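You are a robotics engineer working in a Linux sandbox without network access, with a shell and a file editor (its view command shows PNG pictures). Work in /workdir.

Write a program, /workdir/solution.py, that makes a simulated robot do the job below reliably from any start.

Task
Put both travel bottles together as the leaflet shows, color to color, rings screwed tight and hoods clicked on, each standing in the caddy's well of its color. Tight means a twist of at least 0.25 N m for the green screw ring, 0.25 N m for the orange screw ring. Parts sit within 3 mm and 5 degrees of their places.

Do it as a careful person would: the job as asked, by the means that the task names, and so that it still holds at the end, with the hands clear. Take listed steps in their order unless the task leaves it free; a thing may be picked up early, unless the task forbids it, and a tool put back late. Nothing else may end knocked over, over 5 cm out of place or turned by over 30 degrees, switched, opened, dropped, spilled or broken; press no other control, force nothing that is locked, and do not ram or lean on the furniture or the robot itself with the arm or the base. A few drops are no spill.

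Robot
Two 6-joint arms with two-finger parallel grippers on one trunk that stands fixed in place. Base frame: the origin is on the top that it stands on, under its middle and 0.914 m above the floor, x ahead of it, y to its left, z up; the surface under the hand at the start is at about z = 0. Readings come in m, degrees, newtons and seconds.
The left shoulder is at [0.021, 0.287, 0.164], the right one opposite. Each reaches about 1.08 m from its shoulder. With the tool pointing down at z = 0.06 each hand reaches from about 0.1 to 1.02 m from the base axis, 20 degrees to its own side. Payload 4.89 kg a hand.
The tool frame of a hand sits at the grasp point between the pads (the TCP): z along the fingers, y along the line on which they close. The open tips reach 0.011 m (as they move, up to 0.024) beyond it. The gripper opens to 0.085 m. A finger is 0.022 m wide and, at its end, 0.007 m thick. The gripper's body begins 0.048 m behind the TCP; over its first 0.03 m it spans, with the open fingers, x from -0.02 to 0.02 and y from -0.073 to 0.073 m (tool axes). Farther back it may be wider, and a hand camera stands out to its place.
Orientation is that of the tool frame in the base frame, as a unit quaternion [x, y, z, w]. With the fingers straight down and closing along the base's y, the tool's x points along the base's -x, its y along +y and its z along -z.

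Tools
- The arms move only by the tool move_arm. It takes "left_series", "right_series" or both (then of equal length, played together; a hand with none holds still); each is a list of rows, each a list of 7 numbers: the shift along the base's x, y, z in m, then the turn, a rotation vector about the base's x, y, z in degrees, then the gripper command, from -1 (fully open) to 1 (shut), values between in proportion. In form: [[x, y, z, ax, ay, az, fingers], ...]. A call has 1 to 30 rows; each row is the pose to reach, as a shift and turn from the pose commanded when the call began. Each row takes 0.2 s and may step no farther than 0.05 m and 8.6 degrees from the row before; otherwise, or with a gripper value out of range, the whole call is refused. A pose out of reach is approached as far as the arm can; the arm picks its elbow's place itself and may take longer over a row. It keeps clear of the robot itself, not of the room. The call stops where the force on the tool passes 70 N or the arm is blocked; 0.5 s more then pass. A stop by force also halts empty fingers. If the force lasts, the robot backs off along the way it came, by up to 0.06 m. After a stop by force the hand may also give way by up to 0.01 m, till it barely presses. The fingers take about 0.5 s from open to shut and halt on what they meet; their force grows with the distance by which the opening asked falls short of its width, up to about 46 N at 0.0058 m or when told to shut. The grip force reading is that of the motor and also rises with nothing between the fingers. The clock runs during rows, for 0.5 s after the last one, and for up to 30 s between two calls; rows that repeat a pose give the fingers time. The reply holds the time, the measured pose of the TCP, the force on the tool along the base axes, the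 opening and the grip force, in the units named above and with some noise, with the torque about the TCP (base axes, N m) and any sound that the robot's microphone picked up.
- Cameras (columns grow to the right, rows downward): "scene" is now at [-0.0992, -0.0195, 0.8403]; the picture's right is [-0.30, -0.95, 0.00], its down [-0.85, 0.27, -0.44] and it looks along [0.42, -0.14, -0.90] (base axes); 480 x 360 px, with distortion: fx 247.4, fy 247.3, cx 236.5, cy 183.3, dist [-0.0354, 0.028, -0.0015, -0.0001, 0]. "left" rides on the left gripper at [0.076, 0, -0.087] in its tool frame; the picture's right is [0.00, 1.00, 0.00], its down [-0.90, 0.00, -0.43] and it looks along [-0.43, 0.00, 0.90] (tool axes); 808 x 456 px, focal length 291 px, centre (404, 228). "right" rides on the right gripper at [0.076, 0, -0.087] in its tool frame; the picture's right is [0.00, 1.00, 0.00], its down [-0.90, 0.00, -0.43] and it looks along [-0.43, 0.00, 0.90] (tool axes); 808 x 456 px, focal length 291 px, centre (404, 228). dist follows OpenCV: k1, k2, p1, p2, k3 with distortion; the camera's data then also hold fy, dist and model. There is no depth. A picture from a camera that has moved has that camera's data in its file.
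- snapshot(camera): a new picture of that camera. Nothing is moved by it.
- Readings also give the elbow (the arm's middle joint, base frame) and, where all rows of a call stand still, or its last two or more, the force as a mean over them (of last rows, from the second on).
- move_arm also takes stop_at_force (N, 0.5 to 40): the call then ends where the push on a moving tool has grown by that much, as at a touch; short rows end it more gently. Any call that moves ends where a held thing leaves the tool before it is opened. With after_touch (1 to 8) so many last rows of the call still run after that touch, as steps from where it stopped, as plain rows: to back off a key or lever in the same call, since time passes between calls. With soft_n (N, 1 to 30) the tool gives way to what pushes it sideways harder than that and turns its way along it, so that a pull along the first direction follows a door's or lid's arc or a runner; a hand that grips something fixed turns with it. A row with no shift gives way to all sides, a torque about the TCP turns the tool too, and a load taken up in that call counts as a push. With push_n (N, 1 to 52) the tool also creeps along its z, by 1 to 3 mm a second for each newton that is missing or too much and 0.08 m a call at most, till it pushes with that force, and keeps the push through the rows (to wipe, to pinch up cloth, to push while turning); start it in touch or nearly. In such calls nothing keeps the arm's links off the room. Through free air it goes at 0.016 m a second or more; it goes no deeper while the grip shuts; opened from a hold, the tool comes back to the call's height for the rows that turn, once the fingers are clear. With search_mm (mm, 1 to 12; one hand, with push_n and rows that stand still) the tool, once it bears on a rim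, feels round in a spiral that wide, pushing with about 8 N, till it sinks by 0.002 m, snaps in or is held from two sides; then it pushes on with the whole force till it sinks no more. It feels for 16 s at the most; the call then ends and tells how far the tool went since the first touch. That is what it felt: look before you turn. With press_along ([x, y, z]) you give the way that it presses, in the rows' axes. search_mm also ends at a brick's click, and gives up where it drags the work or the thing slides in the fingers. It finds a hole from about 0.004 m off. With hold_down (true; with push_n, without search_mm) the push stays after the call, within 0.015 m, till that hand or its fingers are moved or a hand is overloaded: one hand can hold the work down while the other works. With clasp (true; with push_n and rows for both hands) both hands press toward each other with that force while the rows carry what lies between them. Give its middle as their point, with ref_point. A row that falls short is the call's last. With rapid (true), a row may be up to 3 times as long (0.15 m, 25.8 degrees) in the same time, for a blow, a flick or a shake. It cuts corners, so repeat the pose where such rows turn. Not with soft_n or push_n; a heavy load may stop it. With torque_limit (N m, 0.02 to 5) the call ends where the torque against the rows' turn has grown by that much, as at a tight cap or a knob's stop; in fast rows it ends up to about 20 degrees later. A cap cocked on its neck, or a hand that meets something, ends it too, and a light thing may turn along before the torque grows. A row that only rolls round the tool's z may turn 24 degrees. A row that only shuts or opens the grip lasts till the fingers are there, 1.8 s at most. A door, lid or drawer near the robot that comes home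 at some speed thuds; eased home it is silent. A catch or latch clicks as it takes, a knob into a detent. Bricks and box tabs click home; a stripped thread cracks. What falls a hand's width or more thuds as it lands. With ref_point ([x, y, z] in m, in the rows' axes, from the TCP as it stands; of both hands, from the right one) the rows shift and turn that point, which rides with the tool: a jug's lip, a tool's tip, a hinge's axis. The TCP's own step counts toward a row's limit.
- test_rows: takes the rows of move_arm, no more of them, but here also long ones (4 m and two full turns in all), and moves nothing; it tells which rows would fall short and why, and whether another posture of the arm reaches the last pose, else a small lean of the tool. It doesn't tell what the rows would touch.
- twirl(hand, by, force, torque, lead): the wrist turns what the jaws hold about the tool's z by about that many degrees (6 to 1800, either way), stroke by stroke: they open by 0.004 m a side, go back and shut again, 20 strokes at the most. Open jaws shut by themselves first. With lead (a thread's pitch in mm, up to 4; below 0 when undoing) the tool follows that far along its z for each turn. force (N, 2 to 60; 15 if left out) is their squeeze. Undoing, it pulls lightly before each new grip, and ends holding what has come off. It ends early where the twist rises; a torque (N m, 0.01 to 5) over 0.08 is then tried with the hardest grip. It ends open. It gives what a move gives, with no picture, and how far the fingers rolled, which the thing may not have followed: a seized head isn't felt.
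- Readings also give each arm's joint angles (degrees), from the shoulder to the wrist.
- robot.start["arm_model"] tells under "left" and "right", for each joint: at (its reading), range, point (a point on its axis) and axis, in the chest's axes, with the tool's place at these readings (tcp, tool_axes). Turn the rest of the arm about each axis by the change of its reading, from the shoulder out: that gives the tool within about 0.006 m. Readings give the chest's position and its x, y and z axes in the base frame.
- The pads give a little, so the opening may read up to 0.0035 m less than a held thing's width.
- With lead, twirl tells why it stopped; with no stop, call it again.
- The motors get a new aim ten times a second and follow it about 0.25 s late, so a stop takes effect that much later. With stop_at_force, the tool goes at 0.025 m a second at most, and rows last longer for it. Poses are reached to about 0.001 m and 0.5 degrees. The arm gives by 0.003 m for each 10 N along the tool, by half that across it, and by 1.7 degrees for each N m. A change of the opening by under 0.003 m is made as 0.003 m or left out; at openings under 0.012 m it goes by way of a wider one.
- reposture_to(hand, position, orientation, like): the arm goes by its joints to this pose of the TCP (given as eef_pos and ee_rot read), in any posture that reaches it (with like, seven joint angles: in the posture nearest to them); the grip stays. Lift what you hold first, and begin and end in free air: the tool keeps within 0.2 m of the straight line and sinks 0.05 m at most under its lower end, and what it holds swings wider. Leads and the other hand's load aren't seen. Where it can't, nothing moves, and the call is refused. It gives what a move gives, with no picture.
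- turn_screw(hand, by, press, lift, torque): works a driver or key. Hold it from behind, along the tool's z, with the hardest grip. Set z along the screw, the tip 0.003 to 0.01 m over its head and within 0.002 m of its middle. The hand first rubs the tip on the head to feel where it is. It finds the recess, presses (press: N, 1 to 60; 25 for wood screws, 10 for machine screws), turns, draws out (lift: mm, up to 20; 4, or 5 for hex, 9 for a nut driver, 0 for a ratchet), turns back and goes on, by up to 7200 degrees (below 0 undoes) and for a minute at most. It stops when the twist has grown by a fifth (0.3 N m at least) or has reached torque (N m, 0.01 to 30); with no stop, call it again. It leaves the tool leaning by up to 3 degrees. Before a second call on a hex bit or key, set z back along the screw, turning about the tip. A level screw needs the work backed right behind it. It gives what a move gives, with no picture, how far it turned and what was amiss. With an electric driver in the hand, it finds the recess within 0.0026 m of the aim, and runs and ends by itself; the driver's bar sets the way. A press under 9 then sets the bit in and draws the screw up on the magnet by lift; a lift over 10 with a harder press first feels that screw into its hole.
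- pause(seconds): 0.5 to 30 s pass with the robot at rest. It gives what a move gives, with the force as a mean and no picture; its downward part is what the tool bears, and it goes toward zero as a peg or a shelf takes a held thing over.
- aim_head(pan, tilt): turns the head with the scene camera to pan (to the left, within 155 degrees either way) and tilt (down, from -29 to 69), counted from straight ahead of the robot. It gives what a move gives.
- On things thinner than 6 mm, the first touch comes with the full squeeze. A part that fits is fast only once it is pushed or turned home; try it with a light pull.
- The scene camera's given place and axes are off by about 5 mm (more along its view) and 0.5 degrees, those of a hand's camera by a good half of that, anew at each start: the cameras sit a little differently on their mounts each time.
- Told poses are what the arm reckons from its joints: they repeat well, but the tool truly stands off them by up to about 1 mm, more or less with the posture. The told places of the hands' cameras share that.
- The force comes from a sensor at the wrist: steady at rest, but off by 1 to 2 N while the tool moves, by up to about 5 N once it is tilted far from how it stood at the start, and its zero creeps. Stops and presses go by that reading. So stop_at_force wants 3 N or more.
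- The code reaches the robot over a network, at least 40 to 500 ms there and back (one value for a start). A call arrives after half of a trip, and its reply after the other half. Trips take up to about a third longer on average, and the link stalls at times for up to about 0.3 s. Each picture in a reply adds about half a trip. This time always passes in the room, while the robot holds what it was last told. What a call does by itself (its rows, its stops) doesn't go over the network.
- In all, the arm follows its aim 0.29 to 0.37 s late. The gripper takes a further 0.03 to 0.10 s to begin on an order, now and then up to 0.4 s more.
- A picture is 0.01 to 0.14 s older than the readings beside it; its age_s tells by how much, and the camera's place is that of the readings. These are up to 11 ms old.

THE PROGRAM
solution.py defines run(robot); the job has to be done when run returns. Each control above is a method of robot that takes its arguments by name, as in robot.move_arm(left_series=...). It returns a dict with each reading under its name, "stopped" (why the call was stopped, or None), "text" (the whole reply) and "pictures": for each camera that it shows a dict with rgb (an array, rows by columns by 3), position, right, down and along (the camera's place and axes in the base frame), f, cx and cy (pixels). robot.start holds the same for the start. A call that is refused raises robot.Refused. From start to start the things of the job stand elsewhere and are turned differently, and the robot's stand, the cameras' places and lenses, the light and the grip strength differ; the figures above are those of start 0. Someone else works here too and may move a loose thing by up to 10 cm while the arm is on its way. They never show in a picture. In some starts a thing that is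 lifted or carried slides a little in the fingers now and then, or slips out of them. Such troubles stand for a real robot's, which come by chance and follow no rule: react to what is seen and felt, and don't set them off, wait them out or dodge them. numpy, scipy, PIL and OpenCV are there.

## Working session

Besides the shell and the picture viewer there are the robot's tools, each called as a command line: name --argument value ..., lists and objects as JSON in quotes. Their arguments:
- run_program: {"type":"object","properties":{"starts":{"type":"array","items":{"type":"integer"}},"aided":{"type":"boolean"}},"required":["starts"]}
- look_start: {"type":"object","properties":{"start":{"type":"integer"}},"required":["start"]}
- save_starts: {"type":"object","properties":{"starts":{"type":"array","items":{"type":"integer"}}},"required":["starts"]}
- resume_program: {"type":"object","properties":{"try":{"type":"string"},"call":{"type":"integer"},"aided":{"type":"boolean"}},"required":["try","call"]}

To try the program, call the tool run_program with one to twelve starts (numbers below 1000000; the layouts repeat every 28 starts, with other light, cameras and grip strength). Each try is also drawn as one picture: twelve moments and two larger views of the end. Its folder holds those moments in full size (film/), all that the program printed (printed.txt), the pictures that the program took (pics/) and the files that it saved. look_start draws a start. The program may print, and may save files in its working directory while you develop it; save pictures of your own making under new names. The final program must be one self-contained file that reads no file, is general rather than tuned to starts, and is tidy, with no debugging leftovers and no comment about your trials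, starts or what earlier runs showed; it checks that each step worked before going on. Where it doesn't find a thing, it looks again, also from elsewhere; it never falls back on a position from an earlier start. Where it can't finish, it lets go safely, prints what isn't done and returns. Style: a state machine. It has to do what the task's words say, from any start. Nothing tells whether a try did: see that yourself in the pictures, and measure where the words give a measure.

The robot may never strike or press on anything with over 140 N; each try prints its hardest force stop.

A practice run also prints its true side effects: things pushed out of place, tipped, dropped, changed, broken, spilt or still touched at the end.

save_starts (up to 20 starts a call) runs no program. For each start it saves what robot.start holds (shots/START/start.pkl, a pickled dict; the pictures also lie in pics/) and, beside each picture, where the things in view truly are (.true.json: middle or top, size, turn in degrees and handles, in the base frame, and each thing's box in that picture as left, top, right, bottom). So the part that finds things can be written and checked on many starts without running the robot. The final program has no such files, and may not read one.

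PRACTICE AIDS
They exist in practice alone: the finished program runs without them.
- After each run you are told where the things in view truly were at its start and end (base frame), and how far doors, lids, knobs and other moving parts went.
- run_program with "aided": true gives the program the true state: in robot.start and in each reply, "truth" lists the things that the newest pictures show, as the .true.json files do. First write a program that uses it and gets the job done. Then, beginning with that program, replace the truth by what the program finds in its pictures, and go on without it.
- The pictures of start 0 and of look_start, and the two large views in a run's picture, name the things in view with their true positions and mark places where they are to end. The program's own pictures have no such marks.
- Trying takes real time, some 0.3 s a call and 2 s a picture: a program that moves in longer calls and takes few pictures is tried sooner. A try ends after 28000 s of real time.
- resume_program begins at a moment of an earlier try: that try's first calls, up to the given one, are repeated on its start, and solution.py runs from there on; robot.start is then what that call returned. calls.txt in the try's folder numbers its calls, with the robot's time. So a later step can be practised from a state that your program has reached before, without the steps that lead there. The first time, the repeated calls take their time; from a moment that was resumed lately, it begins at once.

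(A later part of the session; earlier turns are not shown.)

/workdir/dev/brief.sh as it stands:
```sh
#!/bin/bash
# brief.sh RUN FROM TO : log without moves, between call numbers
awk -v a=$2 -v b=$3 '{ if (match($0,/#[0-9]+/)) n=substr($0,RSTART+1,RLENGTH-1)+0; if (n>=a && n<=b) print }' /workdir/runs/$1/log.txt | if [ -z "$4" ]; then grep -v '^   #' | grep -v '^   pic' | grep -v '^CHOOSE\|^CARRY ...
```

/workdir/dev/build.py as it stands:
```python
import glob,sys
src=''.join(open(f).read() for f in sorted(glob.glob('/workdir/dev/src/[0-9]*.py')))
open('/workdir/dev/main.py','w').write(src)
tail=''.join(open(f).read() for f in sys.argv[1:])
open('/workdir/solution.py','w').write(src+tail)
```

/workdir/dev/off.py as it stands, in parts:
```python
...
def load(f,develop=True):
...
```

```bash
cd /workdir && dev/brief.sh 036_start89 0 900 1 | grep -v "^   pic" | awk '/NUDGE/{c=22} c>0{print; c--}' | cut -c1-150 | head -60; echo /workdir/tmp/s98_480.pkl > tmp/resume.txt; diff -r dev/src tmp/src_035 | grep -c '^[<>]'
```

```text
NUDGE #65
   grey teat 90.2 -7.8 11.9 tilt 113 right tool 50 shift 51.3 -43.1 0.0 cost 5.2
   #66 t892 l n17 [-268.7 201.1 16.5]  -> 461.5 462.3 388.9 F 1.8 0.4 0.5 Tz 0.06 w 85.1 g 0 q6 -14
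   #67 t894 r n2 [0.0 0.0 0.0]  -> 461.5 -462.6 389.1 F 1.2 0.9 -3.0 Tz 0.06 w 2.1 g 0 q6 -14
   #68 t899 r n21 [-193.1 464.2 -183.3]  -> 268.9 2.2 205.6 F 1.4 0.1 -3.4 Tz -0.03 w 2.1 g 0 q6 -136
   #69 t901 r n4 [-100.2 47.1 -30.4]  -> 168.2 48.5 175.8 F 1.6 -0.2 -3.4 Tz -0.07 w 2.1 g 0 q6 -160
   #70 t902 r n2 [0.0 0.1 -70.1]  -> 168.4 48.9 104.9 F 1.5 0.0 -3.5 Tz -0.03 w 2.1 g 0 q6 -160
   #71 t907 r n24 [-86.4 -31.4 -77.0] {'stop_at_force': 6.0} -> 81.9 17.4 28.4 F 1.5 -0.1 -3.2 Tz -0.07 w 2.1 g 0 q6 -156
   #72 t910 r n23 [51.3 -43.0 -0.0] {'stop_at_force': 6.0} -> 98.9 3.4 29.0 F 1.4 0.1 -3.4 Tz -0.03 w 2.1 g 0 q6 -158 stopped in row 10 (right hand): 
   #73 t911 r n1 [-3.8 3.2 0.0]  -> 95.2 6.5 28.2 F 1.5 -0.2 -3.6 Tz -0.09 w 2.1 g 0 q6 -158
   #74 t914 r n17 [38.2 -32.2 -0.6] {'stop_at_force': 6.0} -> 123.3 -16.6 28.6 F 1.0 0.2 -1.5 Tz -0.04 w 2.1 g 0 q6 -161 stopped in row 15 (right hand
   #75 t915 r n1 [-3.8 3.2 0.0]  -> 118.9 -13.3 27.6 F 1.4 0.0 -3.2 Tz -0.05 w 2.1 g 0 q6 -161
   #76 t917 r n7 [13.9 -12.2 -0.1] {'stop_at_force': 6.0} -> 125.8 -19.0 27.9 F 1.4 0.1 -3.8 Tz -0.05 w 2.1 g 0 q6 -161 stopped in row 6 (right hand):
   #77 t918 r n1 [-3.8 3.2 0.0]  -> 121.1 -15.5 27.7 F 1.7 -0.1 -3.2 Tz -0.06 w 2.1 g 0 q6 -161
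   #78 t920 r n6 [11.5 -9.9 0.4] {'stop_at_force': 6.0} -> 132.7 -24.3 29.2 F 1.1 0.4 -2.6 Tz -0.05 w 2.1 g 0 q6 -162 stopped in row 6 (right hand): t
   #79 t921 r n1 [-3.8 3.2 0.0]  -> 128.6 -21.5 28.2 F 1.3 -0.1 -3.6 Tz -0.06 w 2.1 g 0 q6 -162
   #80 t922 r n3 [4.5 -4.4 -0.7] {'stop_at_force': 6.0} -> 132.7 -25.8 27.5 F 1.0 0.3 -3.5 Tz 0.00 w 2.1 g 0 q6 -162
   #81 t924 r n5 [-51.2 43.1 0.2]  -> 81.3 17.5 27.1 F 1.6 -0.1 -3.7 Tz -0.06 w 2.1 g 0 q6 -156
   #82 t927 r n9 [86.5 31.4 77.4]  -> 168.3 48.5 104.8 F 1.3 0.0 -3.7 Tz -0.04 w 2.1 g 0 q6 -160
   #83 t928 r n2 [-0.1 -0.2 69.5]  -> 168.0 48.3 174.6 F 1.6 0.0 -3.9 Tz -0.07 w 2.1 g 0 q6 -160
   #84 t933 r n21 [306.1 -418.4 177.7]  -> 474.0 -370.4 352.1 F 1.2 0.9 -3.1 Tz 0.07 w 2.1 g 0 q6 -36
   #85 t934 r n4 [-12.7 -92.5 36.6]  -> 461.1 -463.1 389.1 F 1.6 0.9 -2.7 Tz 0.07 w 2.1 g 0 q6 -14
20
```

resume_program --try "034_start98" --call 480 --aided true

```text
start 98: the program ran to its end; ended at 1483 s after 270 calls; force stops 0; side effects: none; picture: runs/037_start98/film.png
truly, at the start (base frame, m): bottle caddy middle [0.393, -0.012, 0.019], turned 20.0 degrees; green travel bottle middle [0.113, -0.166, 0.053], turned 102.0 degrees; bottle vent middle [0.374, -0.153, 0.036], turned -1.0 degrees; bottle teat middle [0.343, -0.298, 0.02], turned -17.0 degrees; orange travel bottle middle [0.167, 0.061, 0.053], turned 92.0 degrees; bottle vent middle [0.508, -0.276, 0.036], turned 49.0 degrees; bottle teat middle [0.204, 0.381, 0.02], turned 165.0 degrees; green screw ring middle [0.297, -0.172, 0.01], turned 14.0 degrees; green bottle hood middle [0.205, -0.318, 0.028], turned -167.0 degrees; orange screw ring middle [0.209, 0.269, 0.01], turned 79.0 degrees; orange bottle hood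 middle [0.353, -0.4, 0.028], turned 46.0 degrees; bottle leaflet middle [0.494, 0.309, 0.133], turned -92.0 degrees; drying stand middle [0.43, -0.225, 0.034], turned -90.0 degrees; stretch wrap roll middle [0.75, -0.3, 0.075], turned 90.0 degrees; pothos cutting middle [0.496, -0.736, 0.115], turned 90.0 degrees; packing tape roll middle [0.78, -0.42, 0.024], turned 90.0 degrees
truly, at the end (base frame, m): bottle caddy middle [0.394, -0.013, 0.019], turned 20.0 degrees; green travel bottle middle [0.347, -0.03, 0.059], turned 81.0 degrees; bottle vent middle [0.442, 0.004, 0.089], turned -76.0 degrees; bottle teat middle [0.441, 0.005, 0.133], turned 105.0 degrees; orange travel bottle middle [0.442, 0.004, 0.059], turned 55.0 degrees; bottle vent middle [0.347, -0.03, 0.089], turned 72.0 degrees; green screw ring middle [0.347, -0.03, 0.108], turned -157.0 degrees; green bottle hood middle [0.347, -0.03, 0.131], turned -137.0 degrees; orange screw ring middle [0.442, 0.004, 0.108], turned -138.0 degrees; orange bottle hood middle [0.442, 0.004, 0.131], turned 105.0 degrees; bottle leaflet middle [0.494, 0.309, 0.133], turned -92.0 degrees; sealed water bottle middle [0.65, 0.59, 0.101], turned 90.0 degrees; pothos cutting middle [0.496, -0.736, 0.115], turned 90.0 degrees; drying stand middle [0.43, -0.225, 0.034], turned -90.0 degrees; glass plant bowl middle [0.495, -0.75, 0.063], turned 90.0 degrees
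truly, parts that move: label roll cover turns from 0 (shut) to 100 (open) degrees: -0 at the start, -0 to -0 on the way, -0 at the end; serving drawer slides from 0 (shut) to 430 (open) mm: 0 at the start, 0 to 0 on the way, 0 at the end; label printer print button slides from 0 (shut) to 2 (open) mm: -0 at the start, -0 to -0 on the way, -0 at the end; scan button slides from 0 (shut) to 2 (open) mm: -0 at the start, -0 to -0 on the way, -0 at the end
Both bottles are put together and stand in their wells.
```

```bash
cd /workdir && rm -f tmp/resume.txt && python3 dev/build.py && cmp solution.py dev/main.py && grep -c "pickle\|truth\|open(" solution.py; awk 'length>120' solution.py | wc -l; tail -4 solution.py; cp solution.py tmp/solution_038.py
```

```text
0
0

def run(robot):
    job = Job(robot)
    job.run(job.survey)
```

run_program --starts '[116,117,118,119,120,121,122,123,124,125,126,127]'

```text
start 116: the program ran to its end; ended at 813 s after 400 calls; force stops 1, the hardest at 70 N; side effects: none; picture: runs/038_start116/film.png
truly, at the start (base frame, m): bottle caddy middle [0.306, -0.068, 0.019], turned -16.0 degrees; green travel bottle middle [0.138, -0.05, 0.053], turned 165.0 degrees; bottle vent middle [0.349, 0.049, 0.036], turned -7.0 degrees; bottle teat middle [0.528, -0.023, 0.02], turned -69.0 degrees; orange travel bottle middle [0.003, 0.107, 0.053], turned 109.0 degrees; bottle vent middle [0.489, -0.286, 0.036], turned 111.0 degrees; bottle teat middle [0.272, 0.061, 0.02], turned -55.0 degrees; green screw ring middle [0.143, -0.192, 0.01], turned 80.0 degrees; orange bottle hood middle [0.294, -0.27, 0.028], turned -156.0 degrees; scanner cradle plug middle [0.63, 0.13, 0.068], turned 90.0 degrees; label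 printer plug middle [0.63, -0.11, 0.068], turned 90.0 degrees; scanner cradle cord middle [0.688, 0.123, 0.011]; label roll cover middle [0.828, -0.13, 0.111], turned to -0.0 degrees (shut 0.0, open 100.0); label printer cord middle [0.702, -0.118, 0.011]; stretch wrap roll middle [0.7, -0.3, 0.075], turned 90.0 degrees; barcode scanner middle [0.87, 0.11, 0.036], turned 90.0 degrees
truly, at the end (base frame, m): bottle caddy middle [0.307, -0.069, 0.019], turned -16.0 degrees; green travel bottle middle [0.26, -0.055, 0.059], turned 165.0 degrees; bottle vent middle [0.26, -0.054, 0.089], turned -16.0 degrees; orange travel bottle middle [0.356, -0.082, 0.059], turned 124.0 degrees; bottle vent middle [0.356, -0.082, 0.089], turned 128.0 degrees; green screw ring middle [0.26, -0.055, 0.108], turned -118.0 degrees; green bottle hood middle [0.26, -0.055, 0.131], turned 44.0 degrees; orange screw ring middle [0.356, -0.082, 0.108], turned -84.0 degrees; orange bottle hood middle [0.356, -0.082, 0.131], turned -136.0 degrees; bottle leaflet middle [0.422, 0.337, 0.133], turned -91.0 degrees; sealed water bottle middle [0.6, 0.59, 0.101], turned 90.0 degrees; pothos cutting middle [0.446, -0.736, 0.115], turned 90.0 degrees; stretch wrap roll middle [0.7, -0.3, 0.075], turned 90.0 degrees; drying stand middle [0.38, -0.225, 0.034], turned -90.0 degrees; glass plant bowl middle [0.445, -0.75, 0.063], turned 90.0 degrees
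truly, parts that move: label roll cover turns from 0 (shut) to 100 (open) degrees: -0 at the start, -0 to -0 on the way, -0 at the end; scan button slides from 0 (shut) to 2 (open) mm: -0 at the start, -0 to -0 on the way, -0 at the end; label text dial turns from -60 (shut) to 60 (open) degrees: -60 at the start, -60 to -60 on the way, -60 at the end
Setback: the turn was stopped: stopped in row 11 (right hand): the force on the tool passed its limit at 70 N (the readings are from after the stop); the commanded pose is now the measured one.
Setback: the orange ring stopped 5 mm short of its place.
Setback: the orange ring stopped 8 mm short of its place.
Both bottles are put together and stand in their wells.

start 117: the program ran to its end; ended at 608 s after 346 calls; force stops 0; side effects: none; picture: runs/038_start117/film.png
truly, at the start (base frame, m): bottle caddy middle [0.252, -0.122, 0.019], turned -148.0 degrees; green travel bottle middle [0.208, -0.283, 0.053], turned -59.0 degrees; bottle vent middle [0.338, -0.254, 0.036], turned 158.0 degrees; bottle teat middle [0.426, -0.503, 0.02], turned -178.0 degrees; orange travel bottle middle [0.182, 0.016, 0.053], turned 166.0 degrees; bottle vent middle [0.522, -0.16, 0.036], turned 71.0 degrees; bottle teat middle [0.139, 0.277, 0.02], turned -7.0 degrees; green screw ring middle [0.19, -0.55, 0.01], turned 119.0 degrees; green bottle hood middle [0.243, -0.401, 0.028], turned 35.0 degrees; orange screw ring middle [0.172, 0.158, 0.01], turned -37.0 degrees; orange bottle hood middle [0.345, -0.396, 0.028], turned -159.0 degrees; bottle leaflet middle [0.43, 0.227, 0.133], turned -75.0 degrees; drying stand middle [0.43, -0.325, 0.034], turned -90.0 degrees; label printer cord middle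 [0.752, -0.218, 0.011]
truly, at the end (base frame, m): bottle caddy middle [0.252, -0.121, 0.019], turned -148.0 degrees; green travel bottle middle [0.295, -0.094, 0.059], turned -50.0 degrees; bottle teat middle [0.294, -0.094, 0.133], turned -124.0 degrees; orange travel bottle middle [0.21, -0.147, 0.059], turned 138.0 degrees; bottle vent middle [0.295, -0.094, 0.089], turned 78.0 degrees; bottle teat middle [0.211, -0.148, 0.133], turned -144.0 degrees; green screw ring middle [0.295, -0.094, 0.108], turned 40.0 degrees; green bottle hood middle [0.295, -0.094, 0.131], turned 106.0 degrees; orange screw ring middle [0.21, -0.147, 0.108], turned 97.0 degrees; orange bottle hood middle [0.21, -0.147, 0.131], turned -99.0 degrees; sealed water bottle middle [0.65, 0.49, 0.101], turned 90.0 degrees; drying stand middle [0.43, -0.325, 0.034], turned -90.0 degrees; bottle leaflet middle [0.43, 0.227, 0.133], turned -75.0 degrees; stretch wrap roll middle [0.75, -0.4, 0.075], turned 90.0 degrees
truly, parts that move: label roll cover turns from 0 (shut) to 100 (open) degrees: -0 at the start, -0 to -0 on the way, -0 at the end; scan button slides from 0 (shut) to 2 (open) mm: -0 at the start, -0 to -0 on the way, -0 at the end; wrap second drawer slides from 0 (shut) to 430 (open) mm: 0 at the start, 0 to 0 on the way, 0 at the end; serving drawer slides from 0 (shut) to 430 (open) mm: 0 at the start, 0 to 0 on the way, 0 at the end
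Both bottles are put together and stand in their wells.

start 118: the program ran to its end; ended at 648 s after 359 calls; force stops 0; side effects: none; picture: runs/038_start118/film.png
truly, at the start (base frame, m): bottle caddy middle [0.231, -0.022, 0.019], turned 140.0 degrees; green travel bottle middle [0.385, -0.077, 0.053], turned -74.0 degrees; bottle vent middle [0.577, -0.234, 0.036], turned 33.0 degrees; bottle teat middle [0.327, -0.371, 0.02], turned -123.0 degrees; orange travel bottle middle [0.211, 0.409, 0.053], turned 179.0 degrees; bottle vent middle [0.456, 0.023, 0.036], turned 74.0 degrees; bottle teat middle [0.271, 0.31, 0.02], turned -18.0 degrees; green screw ring middle [0.215, -0.377, 0.01], turned 108.0 degrees; orange screw ring middle [0.176, 0.304, 0.01], turned 52.0 degrees; orange bottle hood middle [0.228, -0.237, 0.028], turned -94.0 degrees; stretch wrap roll middle [0.75, -0.3, 0.075], turned 90.0 degrees; drying stand middle [0.43, -0.225, 0.034], turned -90.0 degrees; bottle leaflet middle [0.491, 0.324, 0.133], turned -88.0 degrees; packing tape roll middle [0.78, -0.42, 0.024], turned 90.0 degrees; label printer cord middle [0.752, -0.117, 0.011]; label roll cover middle [0.878, -0.13, 0.111], turned to -0.0 degrees (shut 0.0, open 100.0)
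truly, at the end (base frame, m): bottle caddy middle [0.231, -0.021, 0.019], turned 140.0 degrees; green travel bottle middle [0.27, -0.054, 0.059], turned -93.0 degrees; bottle vent middle [0.194, 0.011, 0.089], turned 77.0 degrees; orange travel bottle middle [0.194, 0.011, 0.059], turned 14.0 degrees; bottle vent middle [0.269, -0.054, 0.089], turned 45.0 degrees; green screw ring middle [0.27, -0.054, 0.108], turned -80.0 degrees; green bottle hood middle [0.27, -0.054, 0.131], turned 110.0 degrees; orange screw ring middle [0.194, 0.011, 0.108], turned -153.0 degrees; orange bottle hood middle [0.194, 0.011, 0.131], turned -74.0 degrees; bottle leaflet middle [0.491, 0.324, 0.133], turned -88.0 degrees; sealed water bottle middle [0.65, 0.59, 0.101], turned 90.0 degrees; pothos cutting middle [0.496, -0.736, 0.115], turned 90.0 degrees; drying stand middle [0.43, -0.225, 0.034], turned -90.0 degrees; glass plant bowl middle [0.495, -0.75, 0.063], turned 90.0 degrees
truly, parts that move: label roll cover turns from 0 (shut) to 100 (open) degrees: -0 at the start, -0 to -0 on the way, -0 at the end; scan button slides from 0 (shut) to 2 (open) mm: -0 at the start, -0 to -0 on the way, -0 at the end
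Setback: the orange ring is not where it was.
Both bottles are put together and stand in their wells.

start 119: the program ran to its end; ended at 589 s after 343 calls; force stops 0; side effects: none; picture: runs/038_start119/film.png
truly, at the start (base frame, m): bottle caddy middle [0.228, -0.052, 0.019], turned 80.0 degrees; green travel bottle middle [0.366, -0.098, 0.053], turned -83.0 degrees; bottle vent middle [0.402, -0.019, 0.036], turned -169.0 degrees; bottle teat middle [0.534, -0.284, 0.02], turned 90.0 degrees; orange travel bottle middle [0.112, 0.067, 0.053], turned 13.0 degrees; bottle vent middle [0.449, -0.471, 0.036], turned -178.0 degrees; bottle teat middle [0.055, 0.269, 0.02], turned 179.0 degrees; green screw ring middle [0.016, -0.289, 0.01], turned -7.0 degrees; green bottle hood middle [0.185, -0.228, 0.028], turned -92.0 degrees; orange screw ring middle [0.254, 0.105, 0.01], turned 13.0 degrees; orange bottle hood middle [0.278, -0.253, 0.028], turned -79.0 degrees; scanner cradle plug middle [0.63, 0.08, 0.068], turned 90.0 degrees; stretch wrap roll middle [0.7, -0.35, 0.075], turned 90.0 degrees; label printer plug middle [0.63, -0.16, 0.068], turned 90.0 degrees; card terminal plug middle [0.63, 0.3, 0.068], turned 90.0 degrees; bottle leaflet middle [0.412, 0.284, 0.133], turned -90.0 degrees
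truly, at the end (base frame, m): bottle caddy middle [0.227, -0.051, 0.019], turned 79.0 degrees; green travel bottle middle [0.219, -0.099, 0.059], turned -100.0 degrees; bottle vent middle [0.218, -0.099, 0.089], turned -168.0 degrees; bottle teat middle [0.218, -0.1, 0.133], turned 124.0 degrees; orange travel bottle middle [0.237, -0.001, 0.059], turned -16.0 degrees; bottle vent middle [0.237, -0.001, 0.089], turned -111.0 degrees; bottle teat middle [0.238, -0.002, 0.133], turned 170.0 degrees; green screw ring middle [0.219, -0.099, 0.108], turned 176.0 degrees; green bottle hood middle [0.219, -0.099, 0.131], turned -81.0 degrees; orange screw ring middle [0.237, -0.001, 0.108], turned 167.0 degrees; orange bottle hood middle [0.237, -0.001, 0.131], turned -40.0 degrees; sealed water bottle middle [0.6, 0.54, 0.101], turned 90.0 degrees; bottle leaflet middle [0.412, 0.284, 0.133], turned -90.0 degrees; stretch wrap roll middle [0.7, -0.35, 0.075], turned 90.0 degrees; drying stand middle [0.38, -0.275, 0.034], turned -90.0 degrees; pothos cutting middle [0.446, -0.786, 0.115], turned 90.0 degrees
truly, parts that move: label roll cover turns from 0 (shut) to 100 (open) degrees: -0 at the start, -0 to -0 on the way, -0 at the end; label text dial turns from -60 (shut) to 60 (open) degrees: -60 at the start, -60 to -60 on the way, -60 at the end; scan button slides from 0 (shut) to 2 (open) mm: -0 at the start, -0 to -0 on the way, -0 at the end; serving drawer slides from 0 (shut) to 430 (open) mm: 0 at the start, 0 to 0 on the way, 0 at the end
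Both bottles are put together and stand in their wells.

start 120: the program ran to its end; ended at 740 s after 352 calls; force stops 0; side effects: none; picture: runs/038_start120/film.png
truly, at the start (base frame, m): bottle caddy middle [0.329, -0.112, 0.019], turned 89.0 degrees; green travel bottle middle [0.245, -0.513, 0.053], turned -140.0 degrees; bottle vent middle [0.349, -0.452, 0.036], turned 170.0 degrees; bottle teat middle [0.331, -0.549, 0.02], turned -138.0 degrees; orange travel bottle middle [0.102, 0.094, 0.053], turned 146.0 degrees; bottle vent middle [0.423, -0.156, 0.036], turned -178.0 degrees; bottle teat middle [0.176, 0.279, 0.02], turned -154.0 degrees; green screw ring middle [0.192, -0.146, 0.01], turned -69.0 degrees; green bottle hood middle [0.519, -0.275, 0.028], turned -18.0 degrees; orange screw ring middle [0.204, 0.018, 0.01], turned 126.0 degrees; orange bottle hood middle [0.247, -0.308, 0.028], turned -72.0 degrees; paper plate middle [0.31, -0.875, 0.01], turned 90.0 degrees; chocolate cookie middle [0.318, -0.882, 0.011], turned 90.0 degrees; bottle leaflet middle [0.403, 0.221, 0.133], turned -84.0 degrees; pothos cutting middle [0.496, -0.836, 0.115], turned 90.0 degrees; scanner cradle cord middle [0.738, 0.023, 0.011]
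truly, at the end (base frame, m): bottle caddy middle [0.329, -0.111, 0.019], turned 88.0 degrees; green travel bottle middle [0.328, -0.16, 0.059], turned -94.0 degrees; bottle vent middle [0.331, -0.061, 0.089], turned -128.0 degrees; orange travel bottle middle [0.331, -0.061, 0.059], turned 110.0 degrees; green screw ring middle [0.328, -0.16, 0.108], turned 74.0 degrees; green bottle hood middle [0.328, -0.16, 0.131], turned 7.0 degrees; orange screw ring middle [0.331, -0.061, 0.108], turned -90.0 degrees; orange bottle hood middle [0.331, -0.061, 0.131], turned -48.0 degrees; sealed water bottle middle [0.65, 0.49, 0.101], turned 90.0 degrees; drying stand middle [0.43, -0.325, 0.034], turned -90.0 degrees; bottle leaflet middle [0.403, 0.221, 0.133], turned -84.0 degrees; stretch wrap roll middle [0.75, -0.4, 0.075], turned 90.0 degrees
truly, parts that move: label roll cover turns from 0 (shut) to 100 (open) degrees: -0 at the start, -0 to -0 on the way, -0 at the end; label text dial turns from -60 (shut) to 60 (open) degrees: -60 at the start, -60 to -60 on the way, -60 at the end; scan button slides from 0 (shut) to 2 (open) mm: -0 at the start, -0 to -0 on the way, -0 at the end; wrap top drawer slides from 0 (shut) to 430 (open) mm: 0 at the start, 0 to 0 on the way, 0 at the end; serving drawer slides from 0 (shut) to 430 (open) mm: 0 at the start, 0 to 0 on the way, 0 at the end; wrap second drawer slides from 0 (shut) to 430 (open) mm: 0 at the start, 0 to 0 on the way, 0 at the end
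Setback: the green bottle stopped 4 mm short of its place.
Both bottles are put together and stand in their wells.

start 121: the program ran to its end; ended at 821 s after 433 calls; force stops 0; side effects: none; picture: runs/038_start121/film.png
truly, at the start (base frame, m): bottle caddy middle [0.197, -0.04, 0.019], turned -143.0 degrees; green travel bottle middle [0.406, -0.004, 0.053], turned 160.0 degrees; bottle vent middle [0.207, -0.192, 0.036], turned -171.0 degrees; bottle teat middle [0.561, -0.181, 0.02], turned 88.0 degrees; orange travel bottle middle [0.266, 0.328, 0.053], turned -114.0 degrees; bottle vent middle [0.508, -0.283, 0.036], turned 133.0 degrees; bottle teat middle [0.116, 0.162, 0.02], turned -71.0 degrees; green screw ring middle [0.315, -0.268, 0.01], turned 67.0 degrees; green bottle hood middle [0.172, -0.279, 0.028], turned 88.0 degrees; orange screw ring middle [0.286, 0.147, 0.01], turned 90.0 degrees; orange bottle hood middle [0.403, -0.406, 0.028], turned 41.0 degrees; drying stand middle [0.43, -0.225, 0.034], turned -90.0 degrees; pothos cutting middle [0.496, -0.736, 0.115], turned 90.0 degrees; bottle leaflet middle [0.462, 0.289, 0.133], turned -98.0 degrees; stretch wrap roll middle [0.75, -0.3, 0.075], turned 90.0 degrees; glass plant bowl middle [0.495, -0.75, 0.063], turned 90.0 degrees
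truly, at the end (base frame, m): bottle caddy middle [0.198, -0.039, 0.019], turned -144.0 degrees; green travel bottle middle [0.238, -0.009, 0.059], turned 159.0 degrees; bottle vent middle [0.158, -0.068, 0.089], turned -153.0 degrees; bottle teat middle [0.158, -0.068, 0.133], turned 115.0 degrees; orange travel bottle middle [0.158, -0.068, 0.059], turned 91.0 degrees; bottle vent middle [0.238, -0.01, 0.089], turned 173.0 degrees; bottle teat middle [0.239, -0.009, 0.133], turned -87.0 degrees; green screw ring middle [0.238, -0.009, 0.108], turned -122.0 degrees; green bottle hood middle [0.238, -0.009, 0.131], turned 117.0 degrees; orange screw ring middle [0.158, -0.068, 0.108], turned -109.0 degrees; orange bottle hood middle [0.158, -0.068, 0.131], turned 107.0 degrees; bottle leaflet middle [0.462, 0.289, 0.133], turned -98.0 degrees; pothos cutting middle [0.496, -0.736, 0.115], turned 90.0 degrees; drying stand middle [0.43, -0.225, 0.034], turned -90.0 degrees; glass plant bowl middle [0.495, -0.75, 0.063], turned 90.0 degrees
truly, parts that move: label roll cover turns from 0 (shut) to 100 (open) degrees: -0 at the start, -0 to -0 on the way, -0 at the end; scan button slides from 0 (shut) to 2 (open) mm: -0 at the start, -0 to -0 on the way, -0 at the end
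Setback: the orange bottle stopped 4 mm short of its place.
Setback: the orange bottle stopped 4 mm short of its place.
Setback: the orange bottle does not sit in its place.
Setback: the left hand was stopped on its way out: stopped in row 3 (left hand): the held thing left the tool; the commanded pose is now the measured one.
Both bottles are put together and stand in their wells.

start 122: the program ran to its end; ended at 625 s after 344 calls; force stops 0; side effects: none; picture: runs/038_start122/film.png
truly, at the start (base frame, m): bottle caddy middle [0.292, 0.011, 0.019], turned -92.0 degrees; green travel bottle middle [0.395, 0.097, 0.053], turned 36.0 degrees; bottle vent middle [0.201, -0.169, 0.036], turned 141.0 degrees; bottle teat middle [0.31, -0.329, 0.02], turned 36.0 degrees; orange travel bottle middle [0.265, 0.173, 0.053], turned 128.0 degrees; bottle vent middle [0.428, -0.004, 0.036], turned -167.0 degrees; bottle teat middle [0.287, 0.306, 0.02], turned 95.0 degrees; green screw ring middle [0.127, 0.036, 0.01], turned 119.0 degrees; green bottle hood middle [0.3, -0.434, 0.028], turned 71.0 degrees; orange screw ring middle [0.163, 0.276, 0.01], turned 135.0 degrees; orange bottle hood middle [0.224, -0.291, 0.028], turned -120.0 degrees; scanner cradle plug middle [0.63, 0.18, 0.068], turned 90.0 degrees; label printer plug middle [0.63, -0.06, 0.068], turned 90.0 degrees; scanner cradle cord middle [0.688, 0.173, 0.011]; bottle leaflet middle [0.443, 0.368, 0.133], turned -89.0 degrees; stretch wrap roll middle [0.7, -0.25, 0.075], turned 90.0 degrees
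truly, at the end (base frame, m): bottle caddy middle [0.292, 0.011, 0.019], turned -92.0 degrees; green travel bottle middle [0.294, 0.061, 0.059], turned 37.0 degrees; bottle vent middle [0.291, -0.039, 0.089], turned 143.0 degrees; bottle teat middle [0.294, 0.061, 0.133], turned 86.0 degrees; orange travel bottle middle [0.291, -0.038, 0.059], turned 99.0 degrees; bottle vent middle [0.294, 0.06, 0.089], turned -156.0 degrees; bottle teat middle [0.291, -0.038, 0.133], turned 46.0 degrees; green screw ring middle [0.294, 0.061, 0.108], turned -59.0 degrees; green bottle hood middle [0.294, 0.061, 0.131], turned 153.0 degrees; orange screw ring middle [0.291, -0.038, 0.108], turned -91.0 degrees; orange bottle hood middle [0.291, -0.038, 0.131], turned -91.0 degrees; bottle leaflet middle [0.443, 0.368, 0.133], turned -89.0 degrees; pothos cutting middle [0.446, -0.686, 0.115], turned 90.0 degrees; glass plant bowl middle [0.445, -0.7, 0.063], turned 90.0 degrees; stretch wrap roll middle [0.7, -0.25, 0.075], turned 90.0 degrees
truly, parts that move: label roll cover turns from 0 (shut) to 100 (open) degrees: -0 at the start, -0 to -0 on the way, -0 at the end; label text dial turns from -60 (shut) to 60 (open) degrees: -60 at the start, -60 to -60 on the way, -60 at the end
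Both bottles are put together and stand in their wells.

start 123: the program ran to its end; ended at 780 s after 427 calls; force stops 0; side effects: none; picture: runs/038_start123/film.png
truly, at the start (base frame, m): bottle caddy middle [0.391, -0.066, 0.019], turned 176.0 degrees; green travel bottle middle [0.195, 0.011, 0.053], turned 27.0 degrees; bottle vent middle [0.343, -0.197, 0.036], turned -16.0 degrees; bottle teat middle [0.288, -0.386, 0.02], turned -84.0 degrees; orange travel bottle middle [0.167, 0.156, 0.053], turned -175.0 degrees; bottle vent middle [0.559, -0.235, 0.036], turned 85.0 degrees; bottle teat middle [0.301, 0.067, 0.02], turned -103.0 degrees; green screw ring middle [0.247, -0.153, 0.01], turned -86.0 degrees; orange screw ring middle [0.279, 0.4, 0.01], turned 58.0 degrees; orange bottle hood middle [0.238, -0.286, 0.028], turned -66.0 degrees; scanner cradle plug middle [0.68, 0.13, 0.068], turned 90.0 degrees; label printer plug middle [0.68, -0.11, 0.068], turned 90.0 degrees; scanner cradle cord middle [0.738, 0.123, 0.011]; card terminal plug middle [0.68, 0.35, 0.068], turned 90.0 degrees; stretch wrap roll middle [0.75, -0.3, 0.075], turned 90.0 degrees; pothos cutting middle [0.496, -0.736, 0.115], turned 90.0 degrees
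truly, at the end (base frame, m): bottle caddy middle [0.392, -0.067, 0.019], turned 176.0 degrees; green travel bottle middle [0.443, -0.07, 0.059], turned 1.0 degrees; bottle vent middle [0.442, -0.07, 0.089], turned -22.0 degrees; orange travel bottle middle [0.344, -0.064, 0.059], turned -152.0 degrees; bottle vent middle [0.344, -0.064, 0.089], turned 109.0 degrees; green screw ring middle [0.443, -0.07, 0.108], turned 92.0 degrees; green bottle hood middle [0.443, -0.07, 0.131], turned 23.0 degrees; orange screw ring middle [0.344, -0.064, 0.108], turned 164.0 degrees; orange bottle hood middle [0.344, -0.064, 0.131], turned -45.0 degrees; bottle leaflet middle [0.459, 0.354, 0.133], turned -89.0 degrees; pothos cutting middle [0.496, -0.736, 0.115], turned 90.0 degrees; drying stand middle [0.43, -0.225, 0.034], turned -90.0 degrees; glass plant bowl middle [0.495, -0.75, 0.063], turned 90.0 degrees
truly, parts that move: label roll cover turns from 0 (shut) to 100 (open) degrees: -0 at the start, -0 to -0 on the way, -0 at the end; scan button slides from 0 (shut) to 2 (open) mm: -0 at the start, -0 to -0 on the way, -0 at the end
Setback: the green bottle stopped 6 mm short of its place.
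Setback: the green bottle stopped 6 mm short of its place.
Setback: the orange bottle stopped 9 mm short of its place.
Setback: the orange bottle stopped 7 mm short of its place.
Both bottles are put together and stand in their wells.

start 124: the program ran to its end; ended at 680 s after 363 calls; force stops 0; side effects: none; picture: runs/038_start124/film.png
truly, at the start (base frame, m): bottle caddy middle [0.321, 0.002, 0.019], turned -89.0 degrees; green travel bottle middle [0.425, -0.063, 0.053], turned 98.0 degrees; bottle vent middle [0.428, 0.014, 0.036], turned -95.0 degrees; orange travel bottle middle [0.169, 0.106, 0.053], turned -152.0 degrees; bottle vent middle [0.386, -0.377, 0.036], turned -56.0 degrees; bottle teat middle [0.306, 0.281, 0.02], turned -60.0 degrees; green bottle hood middle [0.04, -0.178, 0.028], turned -75.0 degrees; orange screw ring middle [0.206, 0.2, 0.01], turned 154.0 degrees; orange bottle hood middle [0.202, -0.113, 0.028], turned 98.0 degrees; bottle leaflet middle [0.499, 0.322, 0.133], turned -91.0 degrees; stretch wrap roll middle [0.75, -0.3, 0.075], turned 90.0 degrees; label printer plug middle [0.68, -0.11, 0.068], turned 90.0 degrees; scanner cradle plug middle [0.68, 0.13, 0.068], turned 90.0 degrees; label printer cord middle [0.752, -0.118, 0.011]; label roll cover middle [0.878, -0.13, 0.111], turned to -0.0 degrees (shut 0.0, open 100.0); packing tape roll middle [0.78, -0.42, 0.024], turned 90.0 degrees
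truly, at the end (base frame, m): bottle caddy middle [0.323, 0.003, 0.019], turned -90.0 degrees; green travel bottle middle [0.324, 0.053, 0.059], turned 116.0 degrees; orange travel bottle middle [0.324, -0.047, 0.059], turned 174.0 degrees; bottle vent middle [0.324, -0.047, 0.089], turned -10.0 degrees; green screw ring middle [0.324, 0.053, 0.108], turned 112.0 degrees; green bottle hood middle [0.324, 0.053, 0.131], turned -74.0 degrees; orange screw ring middle [0.324, -0.047, 0.108], turned -49.0 degrees; orange bottle hood middle [0.324, -0.047, 0.131], turned 118.0 degrees; bottle leaflet middle [0.499, 0.322, 0.133], turned -91.0 degrees; sealed water bottle middle [0.65, 0.59, 0.101], turned 90.0 degrees; pothos cutting middle [0.496, -0.736, 0.115], turned 90.0 degrees; drying stand middle [0.43, -0.225, 0.034], turned -90.0 degrees; glass plant bowl middle [0.495, -0.75, 0.063], turned 90.0 degrees
truly, parts that move: label roll cover turns from 0 (shut) to 100 (open) degrees: -0 at the start, -0 to -0 on the way, -0 at the end; scan button slides from 0 (shut) to 2 (open) mm: -0 at the start, -0 to -0 on the way, -0 at the end; serving drawer slides from 0 (shut) to 430 (open) mm: 0 at the start, 0 to 0 on the way, 0 at the end; wrap top drawer slides from 0 (shut) to 430 (open) mm: 0 at the start, 0 to 0 on the way, 0 at the end; wrap second drawer slides from 0 (shut) to 430 (open) mm: 0 at the start, 0 to 0 on the way, 0 at the end
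Setback: the orange ring is not where it was.
Both bottles are put together and stand in their wells.

start 125: the program ran to its end; ended at 645 s after 363 calls; force stops 0; side effects: none; picture: runs/038_start125/film.png
truly, at the start (base frame, m): bottle caddy middle [0.418, 0.07, 0.019], turned 93.0 degrees; green travel bottle middle [0.291, 0.107, 0.053], turned -29.0 degrees; bottle vent middle [0.539, -0.044, 0.036], turned 4.0 degrees; orange travel bottle middle [0.27, 0.236, 0.053], turned 26.0 degrees; bottle vent middle [0.304, 0.001, 0.036], turned 126.0 degrees; bottle teat middle [0.249, 0.377, 0.02], turned 28.0 degrees; green screw ring middle [0.172, -0.237, 0.01], turned -147.0 degrees; green bottle hood middle [0.499, -0.262, 0.028], turned -126.0 degrees; orange screw ring middle [0.29, 0.489, 0.01], turned 99.0 degrees; bottle leaflet middle [0.493, 0.427, 0.133], turned -88.0 degrees; card terminal cord middle [0.752, 0.522, 0.009]; drying stand middle [0.43, -0.125, 0.034], turned -90.0 degrees; stretch wrap roll middle [0.75, -0.2, 0.075], turned 90.0 degrees; sealed water bottle middle [0.65, 0.69, 0.101], turned 90.0 degrees; scanner cradle cord middle [0.738, 0.223, 0.011]; label printer cord middle [0.752, -0.018, 0.011]
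truly, at the end (base frame, m): bottle caddy middle [0.419, 0.069, 0.019], turned 93.0 degrees; green travel bottle middle [0.421, 0.019, 0.059], turned -61.0 degrees; bottle vent middle [0.421, 0.019, 0.089], turned 3.0 degrees; orange travel bottle middle [0.417, 0.119, 0.059], turned 6.0 degrees; green screw ring middle [0.421, 0.019, 0.108], turned 14.0 degrees; green bottle hood middle [0.421, 0.019, 0.131], turned -96.0 degrees; orange screw ring middle [0.417, 0.119, 0.108], turned -161.0 degrees; orange bottle hood middle [0.417, 0.119, 0.131], turned 7.0 degrees; bottle leaflet middle [0.493, 0.427, 0.133], turned -88.0 degrees; pothos cutting middle [0.496, -0.636, 0.115], turned 90.0 degrees; glass plant bowl middle [0.495, -0.65, 0.063], turned 90.0 degrees; sealed water bottle middle [0.65, 0.69, 0.101], turned 90.0 degrees
truly, parts that move: label roll cover turns from 0 (shut) to 100 (open) degrees: -0 at the start, -0 to -0 on the way, -0 at the end; scan button slides from 0 (shut) to 2 (open) mm: -0 at the start, -0 to -0 on the way, -0 at the end; label text dial turns from -60 (shut) to 60 (open) degrees: -60 at the start, -60 to -60 on the way, -60 at the end; wrap second drawer slides from 0 (shut) to 430 (open) mm: 0 at the start, 0 to 0 on the way, 0 at the end
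Setback: the orange ring is not where it was.
Both bottles are put together and stand in their wells.

start 126: the program ran to its end; ended at 734 s after 359 calls; force stops 0; side effects: none; picture: runs/038_start126/film.png
truly, at the start (base frame, m): bottle caddy middle [0.393, -0.012, 0.019], turned 20.0 degrees; green travel bottle middle [0.113, -0.166, 0.053], turned 102.0 degrees; bottle vent middle [0.374, -0.153, 0.036], turned -1.0 degrees; bottle teat middle [0.343, -0.298, 0.02], turned -17.0 degrees; orange travel bottle middle [0.167, 0.061, 0.053], turned 92.0 degrees; bottle vent middle [0.508, -0.276, 0.036], turned 49.0 degrees; bottle teat middle [0.204, 0.381, 0.02], turned 165.0 degrees; green screw ring middle [0.297, -0.172, 0.01], turned 14.0 degrees; green bottle hood middle [0.205, -0.318, 0.028], turned -167.0 degrees; orange screw ring middle [0.209, 0.269, 0.01], turned 79.0 degrees; orange bottle hood middle [0.353, -0.4, 0.028], turned 46.0 degrees; scanner cradle plug middle [0.68, 0.13, 0.068], turned 90.0 degrees; scanner cradle cord middle [0.738, 0.123, 0.011]; label printer plug middle [0.68, -0.11, 0.068], turned 90.0 degrees; stretch wrap roll middle [0.75, -0.3, 0.075], turned 90.0 degrees; packing tape roll middle [0.78, -0.42, 0.024], turned 90.0 degrees
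truly, at the end (base frame, m): bottle caddy middle [0.396, -0.012, 0.019], turned 19.0 degrees; green travel bottle middle [0.349, -0.028, 0.059], turned 82.0 degrees; bottle vent middle [0.444, 0.004, 0.089], turned 14.0 degrees; bottle teat middle [0.348, -0.028, 0.133], turned 18.0 degrees; orange travel bottle middle [0.444, 0.003, 0.059], turned 55.0 degrees; bottle vent middle [0.348, -0.028, 0.089], turned 80.0 degrees; bottle teat middle [0.444, 0.004, 0.133], turned 132.0 degrees; green screw ring middle [0.349, -0.028, 0.108], turned -163.0 degrees; green bottle hood middle [0.349, -0.028, 0.131], turned -126.0 degrees; orange screw ring middle [0.444, 0.003, 0.108], turned -137.0 degrees; orange bottle hood middle [0.444, 0.003, 0.131], turned 96.0 degrees; bottle leaflet middle [0.494, 0.309, 0.133], turned -92.0 degrees; pothos cutting middle [0.496, -0.736, 0.115], turned 90.0 degrees; drying stand middle [0.43, -0.225, 0.034], turned -90.0 degrees; glass plant bowl middle [0.495, -0.75, 0.063], turned 90.0 degrees
truly, parts that move: label roll cover turns from 0 (shut) to 100 (open) degrees: -0 at the start, -0 to -0 on the way, -0 at the end
Setback: the orange hood is not where it was.
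Both bottles are put together and stand in their wells.

start 127: the program ran to its end; ended at 679 s after 355 calls; force stops 0; side effects: none; picture: runs/038_start127/film.png
truly, at the start (base frame, m): bottle caddy middle [0.336, -0.043, 0.019], turned -93.0 degrees; green travel bottle middle [0.444, 0.044, 0.053], turned 76.0 degrees; bottle vent middle [0.321, -0.206, 0.036], turned -46.0 degrees; bottle teat middle [0.4, -0.34, 0.02], turned -87.0 degrees; orange travel bottle middle [0.288, 0.098, 0.053], turned -91.0 degrees; bottle vent middle [0.479, -0.088, 0.036], turned 161.0 degrees; bottle teat middle [0.265, 0.175, 0.02], turned 59.0 degrees; green screw ring middle [0.433, -0.431, 0.01], turned 66.0 degrees; green bottle hood middle [0.023, -0.267, 0.028], turned -29.0 degrees; orange screw ring middle [0.146, 0.225, 0.01], turned -2.0 degrees; orange bottle hood middle [0.131, -0.041, 0.028], turned -18.0 degrees; scanner cradle plug middle [0.68, 0.13, 0.068], turned 90.0 degrees; scanner cradle cord middle [0.738, 0.123, 0.011]; stretch wrap roll middle [0.75, -0.3, 0.075], turned 90.0 degrees; label printer plug middle [0.68, -0.11, 0.068], turned 90.0 degrees; card terminal plug middle [0.68, 0.35, 0.068], turned 90.0 degrees
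truly, at the end (base frame, m): bottle caddy middle [0.337, -0.043, 0.019], turned -93.0 degrees; green travel bottle middle [0.341, 0.007, 0.059], turned 73.0 degrees; bottle teat middle [0.335, -0.093, 0.133], turned -51.0 degrees; orange travel bottle middle [0.335, -0.093, 0.059], turned -115.0 degrees; bottle vent middle [0.341, 0.007, 0.089], turned 168.0 degrees; bottle teat middle [0.341, 0.007, 0.133], turned 29.0 degrees; green screw ring middle [0.341, 0.007, 0.108], turned -73.0 degrees; green bottle hood middle [0.341, 0.007, 0.131], turned -27.0 degrees; orange screw ring middle [0.335, -0.093, 0.108], turned 158.0 degrees; orange bottle hood middle [0.335, -0.093, 0.131], turned -49.0 degrees; bottle leaflet middle [0.419, 0.374, 0.133], turned -90.0 degrees; sealed water bottle middle [0.65, 0.59, 0.101], turned 90.0 degrees; pothos cutting middle [0.496, -0.736, 0.115], turned 90.0 degrees; drying stand middle [0.43, -0.225, 0.034], turned -90.0 degrees; glass plant bowl middle [0.495, -0.75, 0.063], turned 90.0 degrees
truly, parts that move: label roll cover turns from 0 (shut) to 100 (open) degrees: -0 at the start, -0 to -0 on the way, -0 at the end; serving drawer slides from 0 (shut) to 430 (open) mm: 0 at the start, 0 to 0 on the way, 0 at the end; wrap top drawer slides from 0 (shut) to 430 (open) mm: 0 at the start, 0 to 0 on the way, 0 at the end; wrap second drawer slides from 0 (shut) to 430 (open) mm: 0 at the start, 0 to 0 on the way, 0 at the end
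Setback: the green hood is not where it was.
Both bottles are put together and stand in their wells.
```

```bash
cd /workdir && cmp solution.py runs/038_start127/solution.py && echo same-file && python3 - <<'E'
import glob,json,cv2,numpy as np
caddy={116:(.307,-.069),117:(.252,-.121),118:(.231,-.021),119:(.227,-.051),120:(.329,-.111),121:(.198,-.039),122:(.292,.011),123:(.392,-.067),124:(.323,.003),125:(.419,.069),126:(.396,-.012),127:(.337,-.043)}
wells={116:((.26,-.055),(.356,-.082)),117:((.295,-.094),(.21,-.147)),118:((.27,-.054),(.194,.011)),119:((.219,-.099),(.237,-.001)),120:((.328,-.16),(.331,-.061)),121:((.238,-.009),(.158,-.068)),122:((.294,.061),(.291,-.038)),123:((.443,-.07),(.344,-.064)),124:((.324,.053),(.324,-.047)),125:((.421,.019),(.417,.119)),126:((.349,-.028),(.444,.003)),127:((.341,.007),(.335,-.093))}
def crop(f,p,size):
    d=json.load(open(f)); v=np.array(p)-d['position']; z=v@d['along']
    if z<0.04: return None
    x,y=d['cx']+d['f']*(v@d['right'])/z,d['cy']+d['f']*(v@d['down'])/z; r=size*d['f']/z
    if not (0.5*r<x<808-0.5*r and 0.4*r<y<456-0.4*r): return None
    s=100/r; M=np.array([[s,0,100-s*x],[0,s,100-s*y]])
    return cv2.warpAffine(cv2.imread(f[:-5]+'.png'),M,(200,200),flags=cv2.INTER_CUBIC),np.array(d['position'])
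tiles=[]
for s in caddy:
    fs=[f for f in sorted(glob.glob('runs/038_start%d/pics/*.json'%s)) if 'scene' not in f]
    row=[]
    # last close views of each stack before its hood goes on: the ring-screwed pictures
    for w in wells[s]:
        near=[]
        for f in fs:
            c=crop(f,(*w,0.10),0.075)
            if c and np.linalg.norm(c[1]-(*w,0.12))<0.23 and np.linalg.norm(c[1][:2]-w)<0.12: near.append((f,c[0]))
        row.append(near)
    # end: most oblique of the last six views
    ends=[c for f in fs[-6:] if (c:=crop(f,(*caddy[s],0.08),0.1))]
    axis=np.subtract(*wells[s]); axis/=np.linalg.norm(axis)
    e=max(ends,key=lambda c:abs(np.cross(axis,c[1][:2]-caddy[s])))[0]
    cv2.putText(e,str(s),(4,18),0,0.6,(0,255,255),2); tiles.append(cv2.resize(e,(300,300)))
cv2.imwrite('tmp/m.png',np.vstack([np.hstack(tiles[k:k+4]) for k in (0,4,8)]))
E
ls runs/038_start124/film
```

```text
same-file
00_0s.png
01_25s.png
02_70s.png
03_100s.png
04_136s.png
05_172s.png
06_231s.png
07_286s.png
08_358s.png
09_449s.png
10_558s.png
11_680s.png<stdin>:25: DeprecationWarning: Arrays of 2-dimensional vectors are deprecated. Use arrays of 3-dimensional vectors instead. (deprecated in NumPy 2.0)
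```

View /workdir/tmp/m.png

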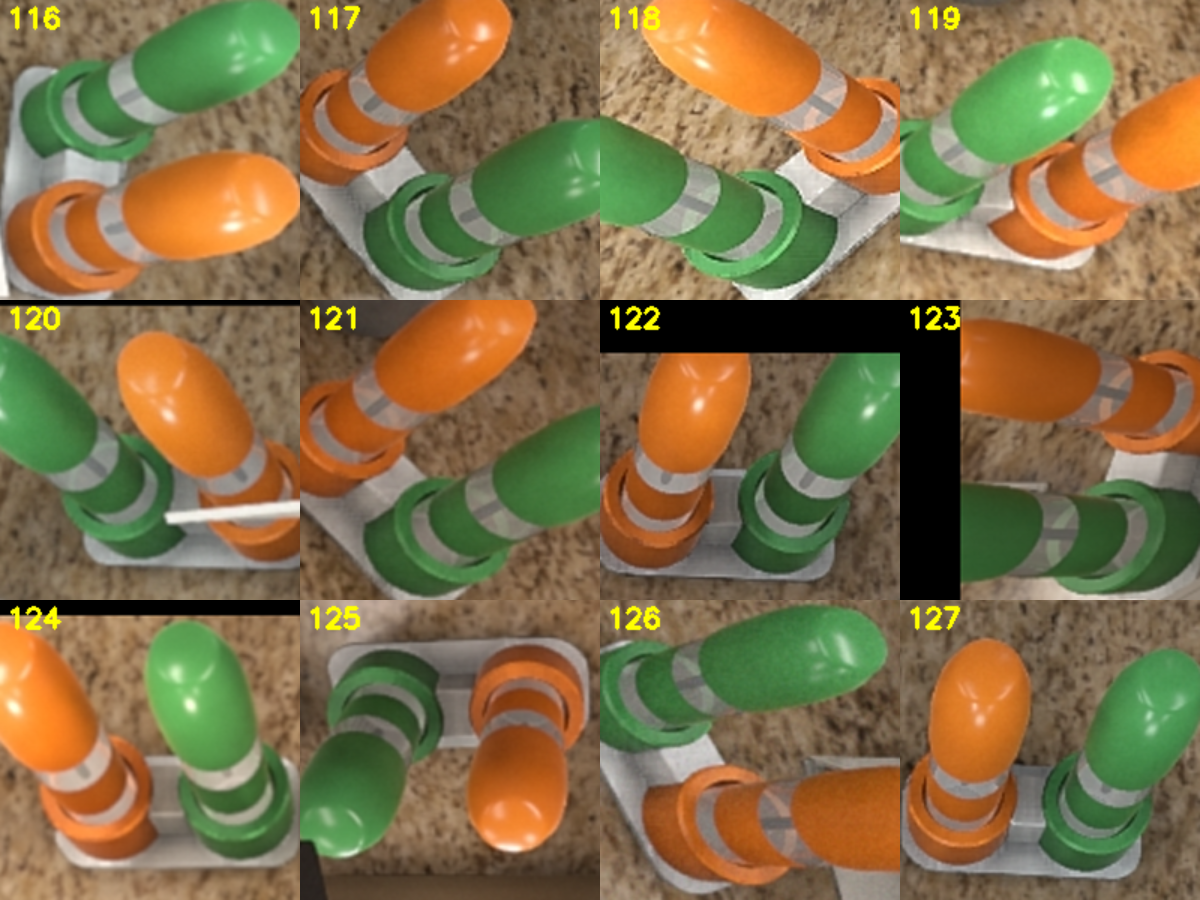

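```bash
cd /workdir && python3 - <<'E'
import glob,json,cv2,numpy as np
wells={116:((.26,-.055),(.356,-.082)),117:((.295,-.094),(.21,-.147)),118:((.27,-.054),(.194,.011)),119:((.219,-.099),(.237,-.001)),120:((.328,-.16),(.331,-.061)),121:((.238,-.009),(.158,-.068)),122:((.294,.061),(.291,-.038)),123:((.443,-.07),(.344,-.064)),124:((.324,.053),(.324,-.047)),125:((.421,.019),(.417,.119)),126:((.349,-.028),(.444,.003)),127:((.341,.007),(.335,-.093))}
tiles=[]
for s in wells:
    fs=[f for f in sorted(glob.glob('runs/038_start%d/pics/*.json'%s),key=lambda f:int(f.split('/')[-1].split('_')[0])) if 'scene' not in f]
    for w in wells[s]:
        pick=None
        for f in fs:
            d=json.load(open(f)); P,al,dn=(np.array(d[k]) for k in('position','along','down'))
            z=0.903*al-0.43*dn; x=-0.43*al-0.903*dn; tcp=P-0.076*x+0.087*z
            if z[2]<-0.995 and np.linalg.norm(tcp[:2]-w)<0.008 and 0.198<tcp[2]<0.209: pick=(f,d)
        f,d=pick; v=np.array((*w,0.12))-d['position']; z=v@d['along']
        x,y=d['cx']+d['f']*(v@d['right'])/z,d['cy']+d['f']*(v@d['down'])/z; k=90/(0.05*d['f']/z)
        im=cv2.warpAffine(cv2.imread(f[:-5]+'.png'),np.array([[k,0,90-k*x],[0,k,90-k*y]]),(180,180),flags=cv2.INTER_CUBIC)
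        cv2.putText(im,str(s),(4,18),0,0.6,(0,255,255),2); tiles.append(im)
cv2.imwrite('tmp/m.png',np.vstack([np.hstack(tiles[k:k+6]) for k in range(0,24,6)]))
E
```

```text
(no output)
```

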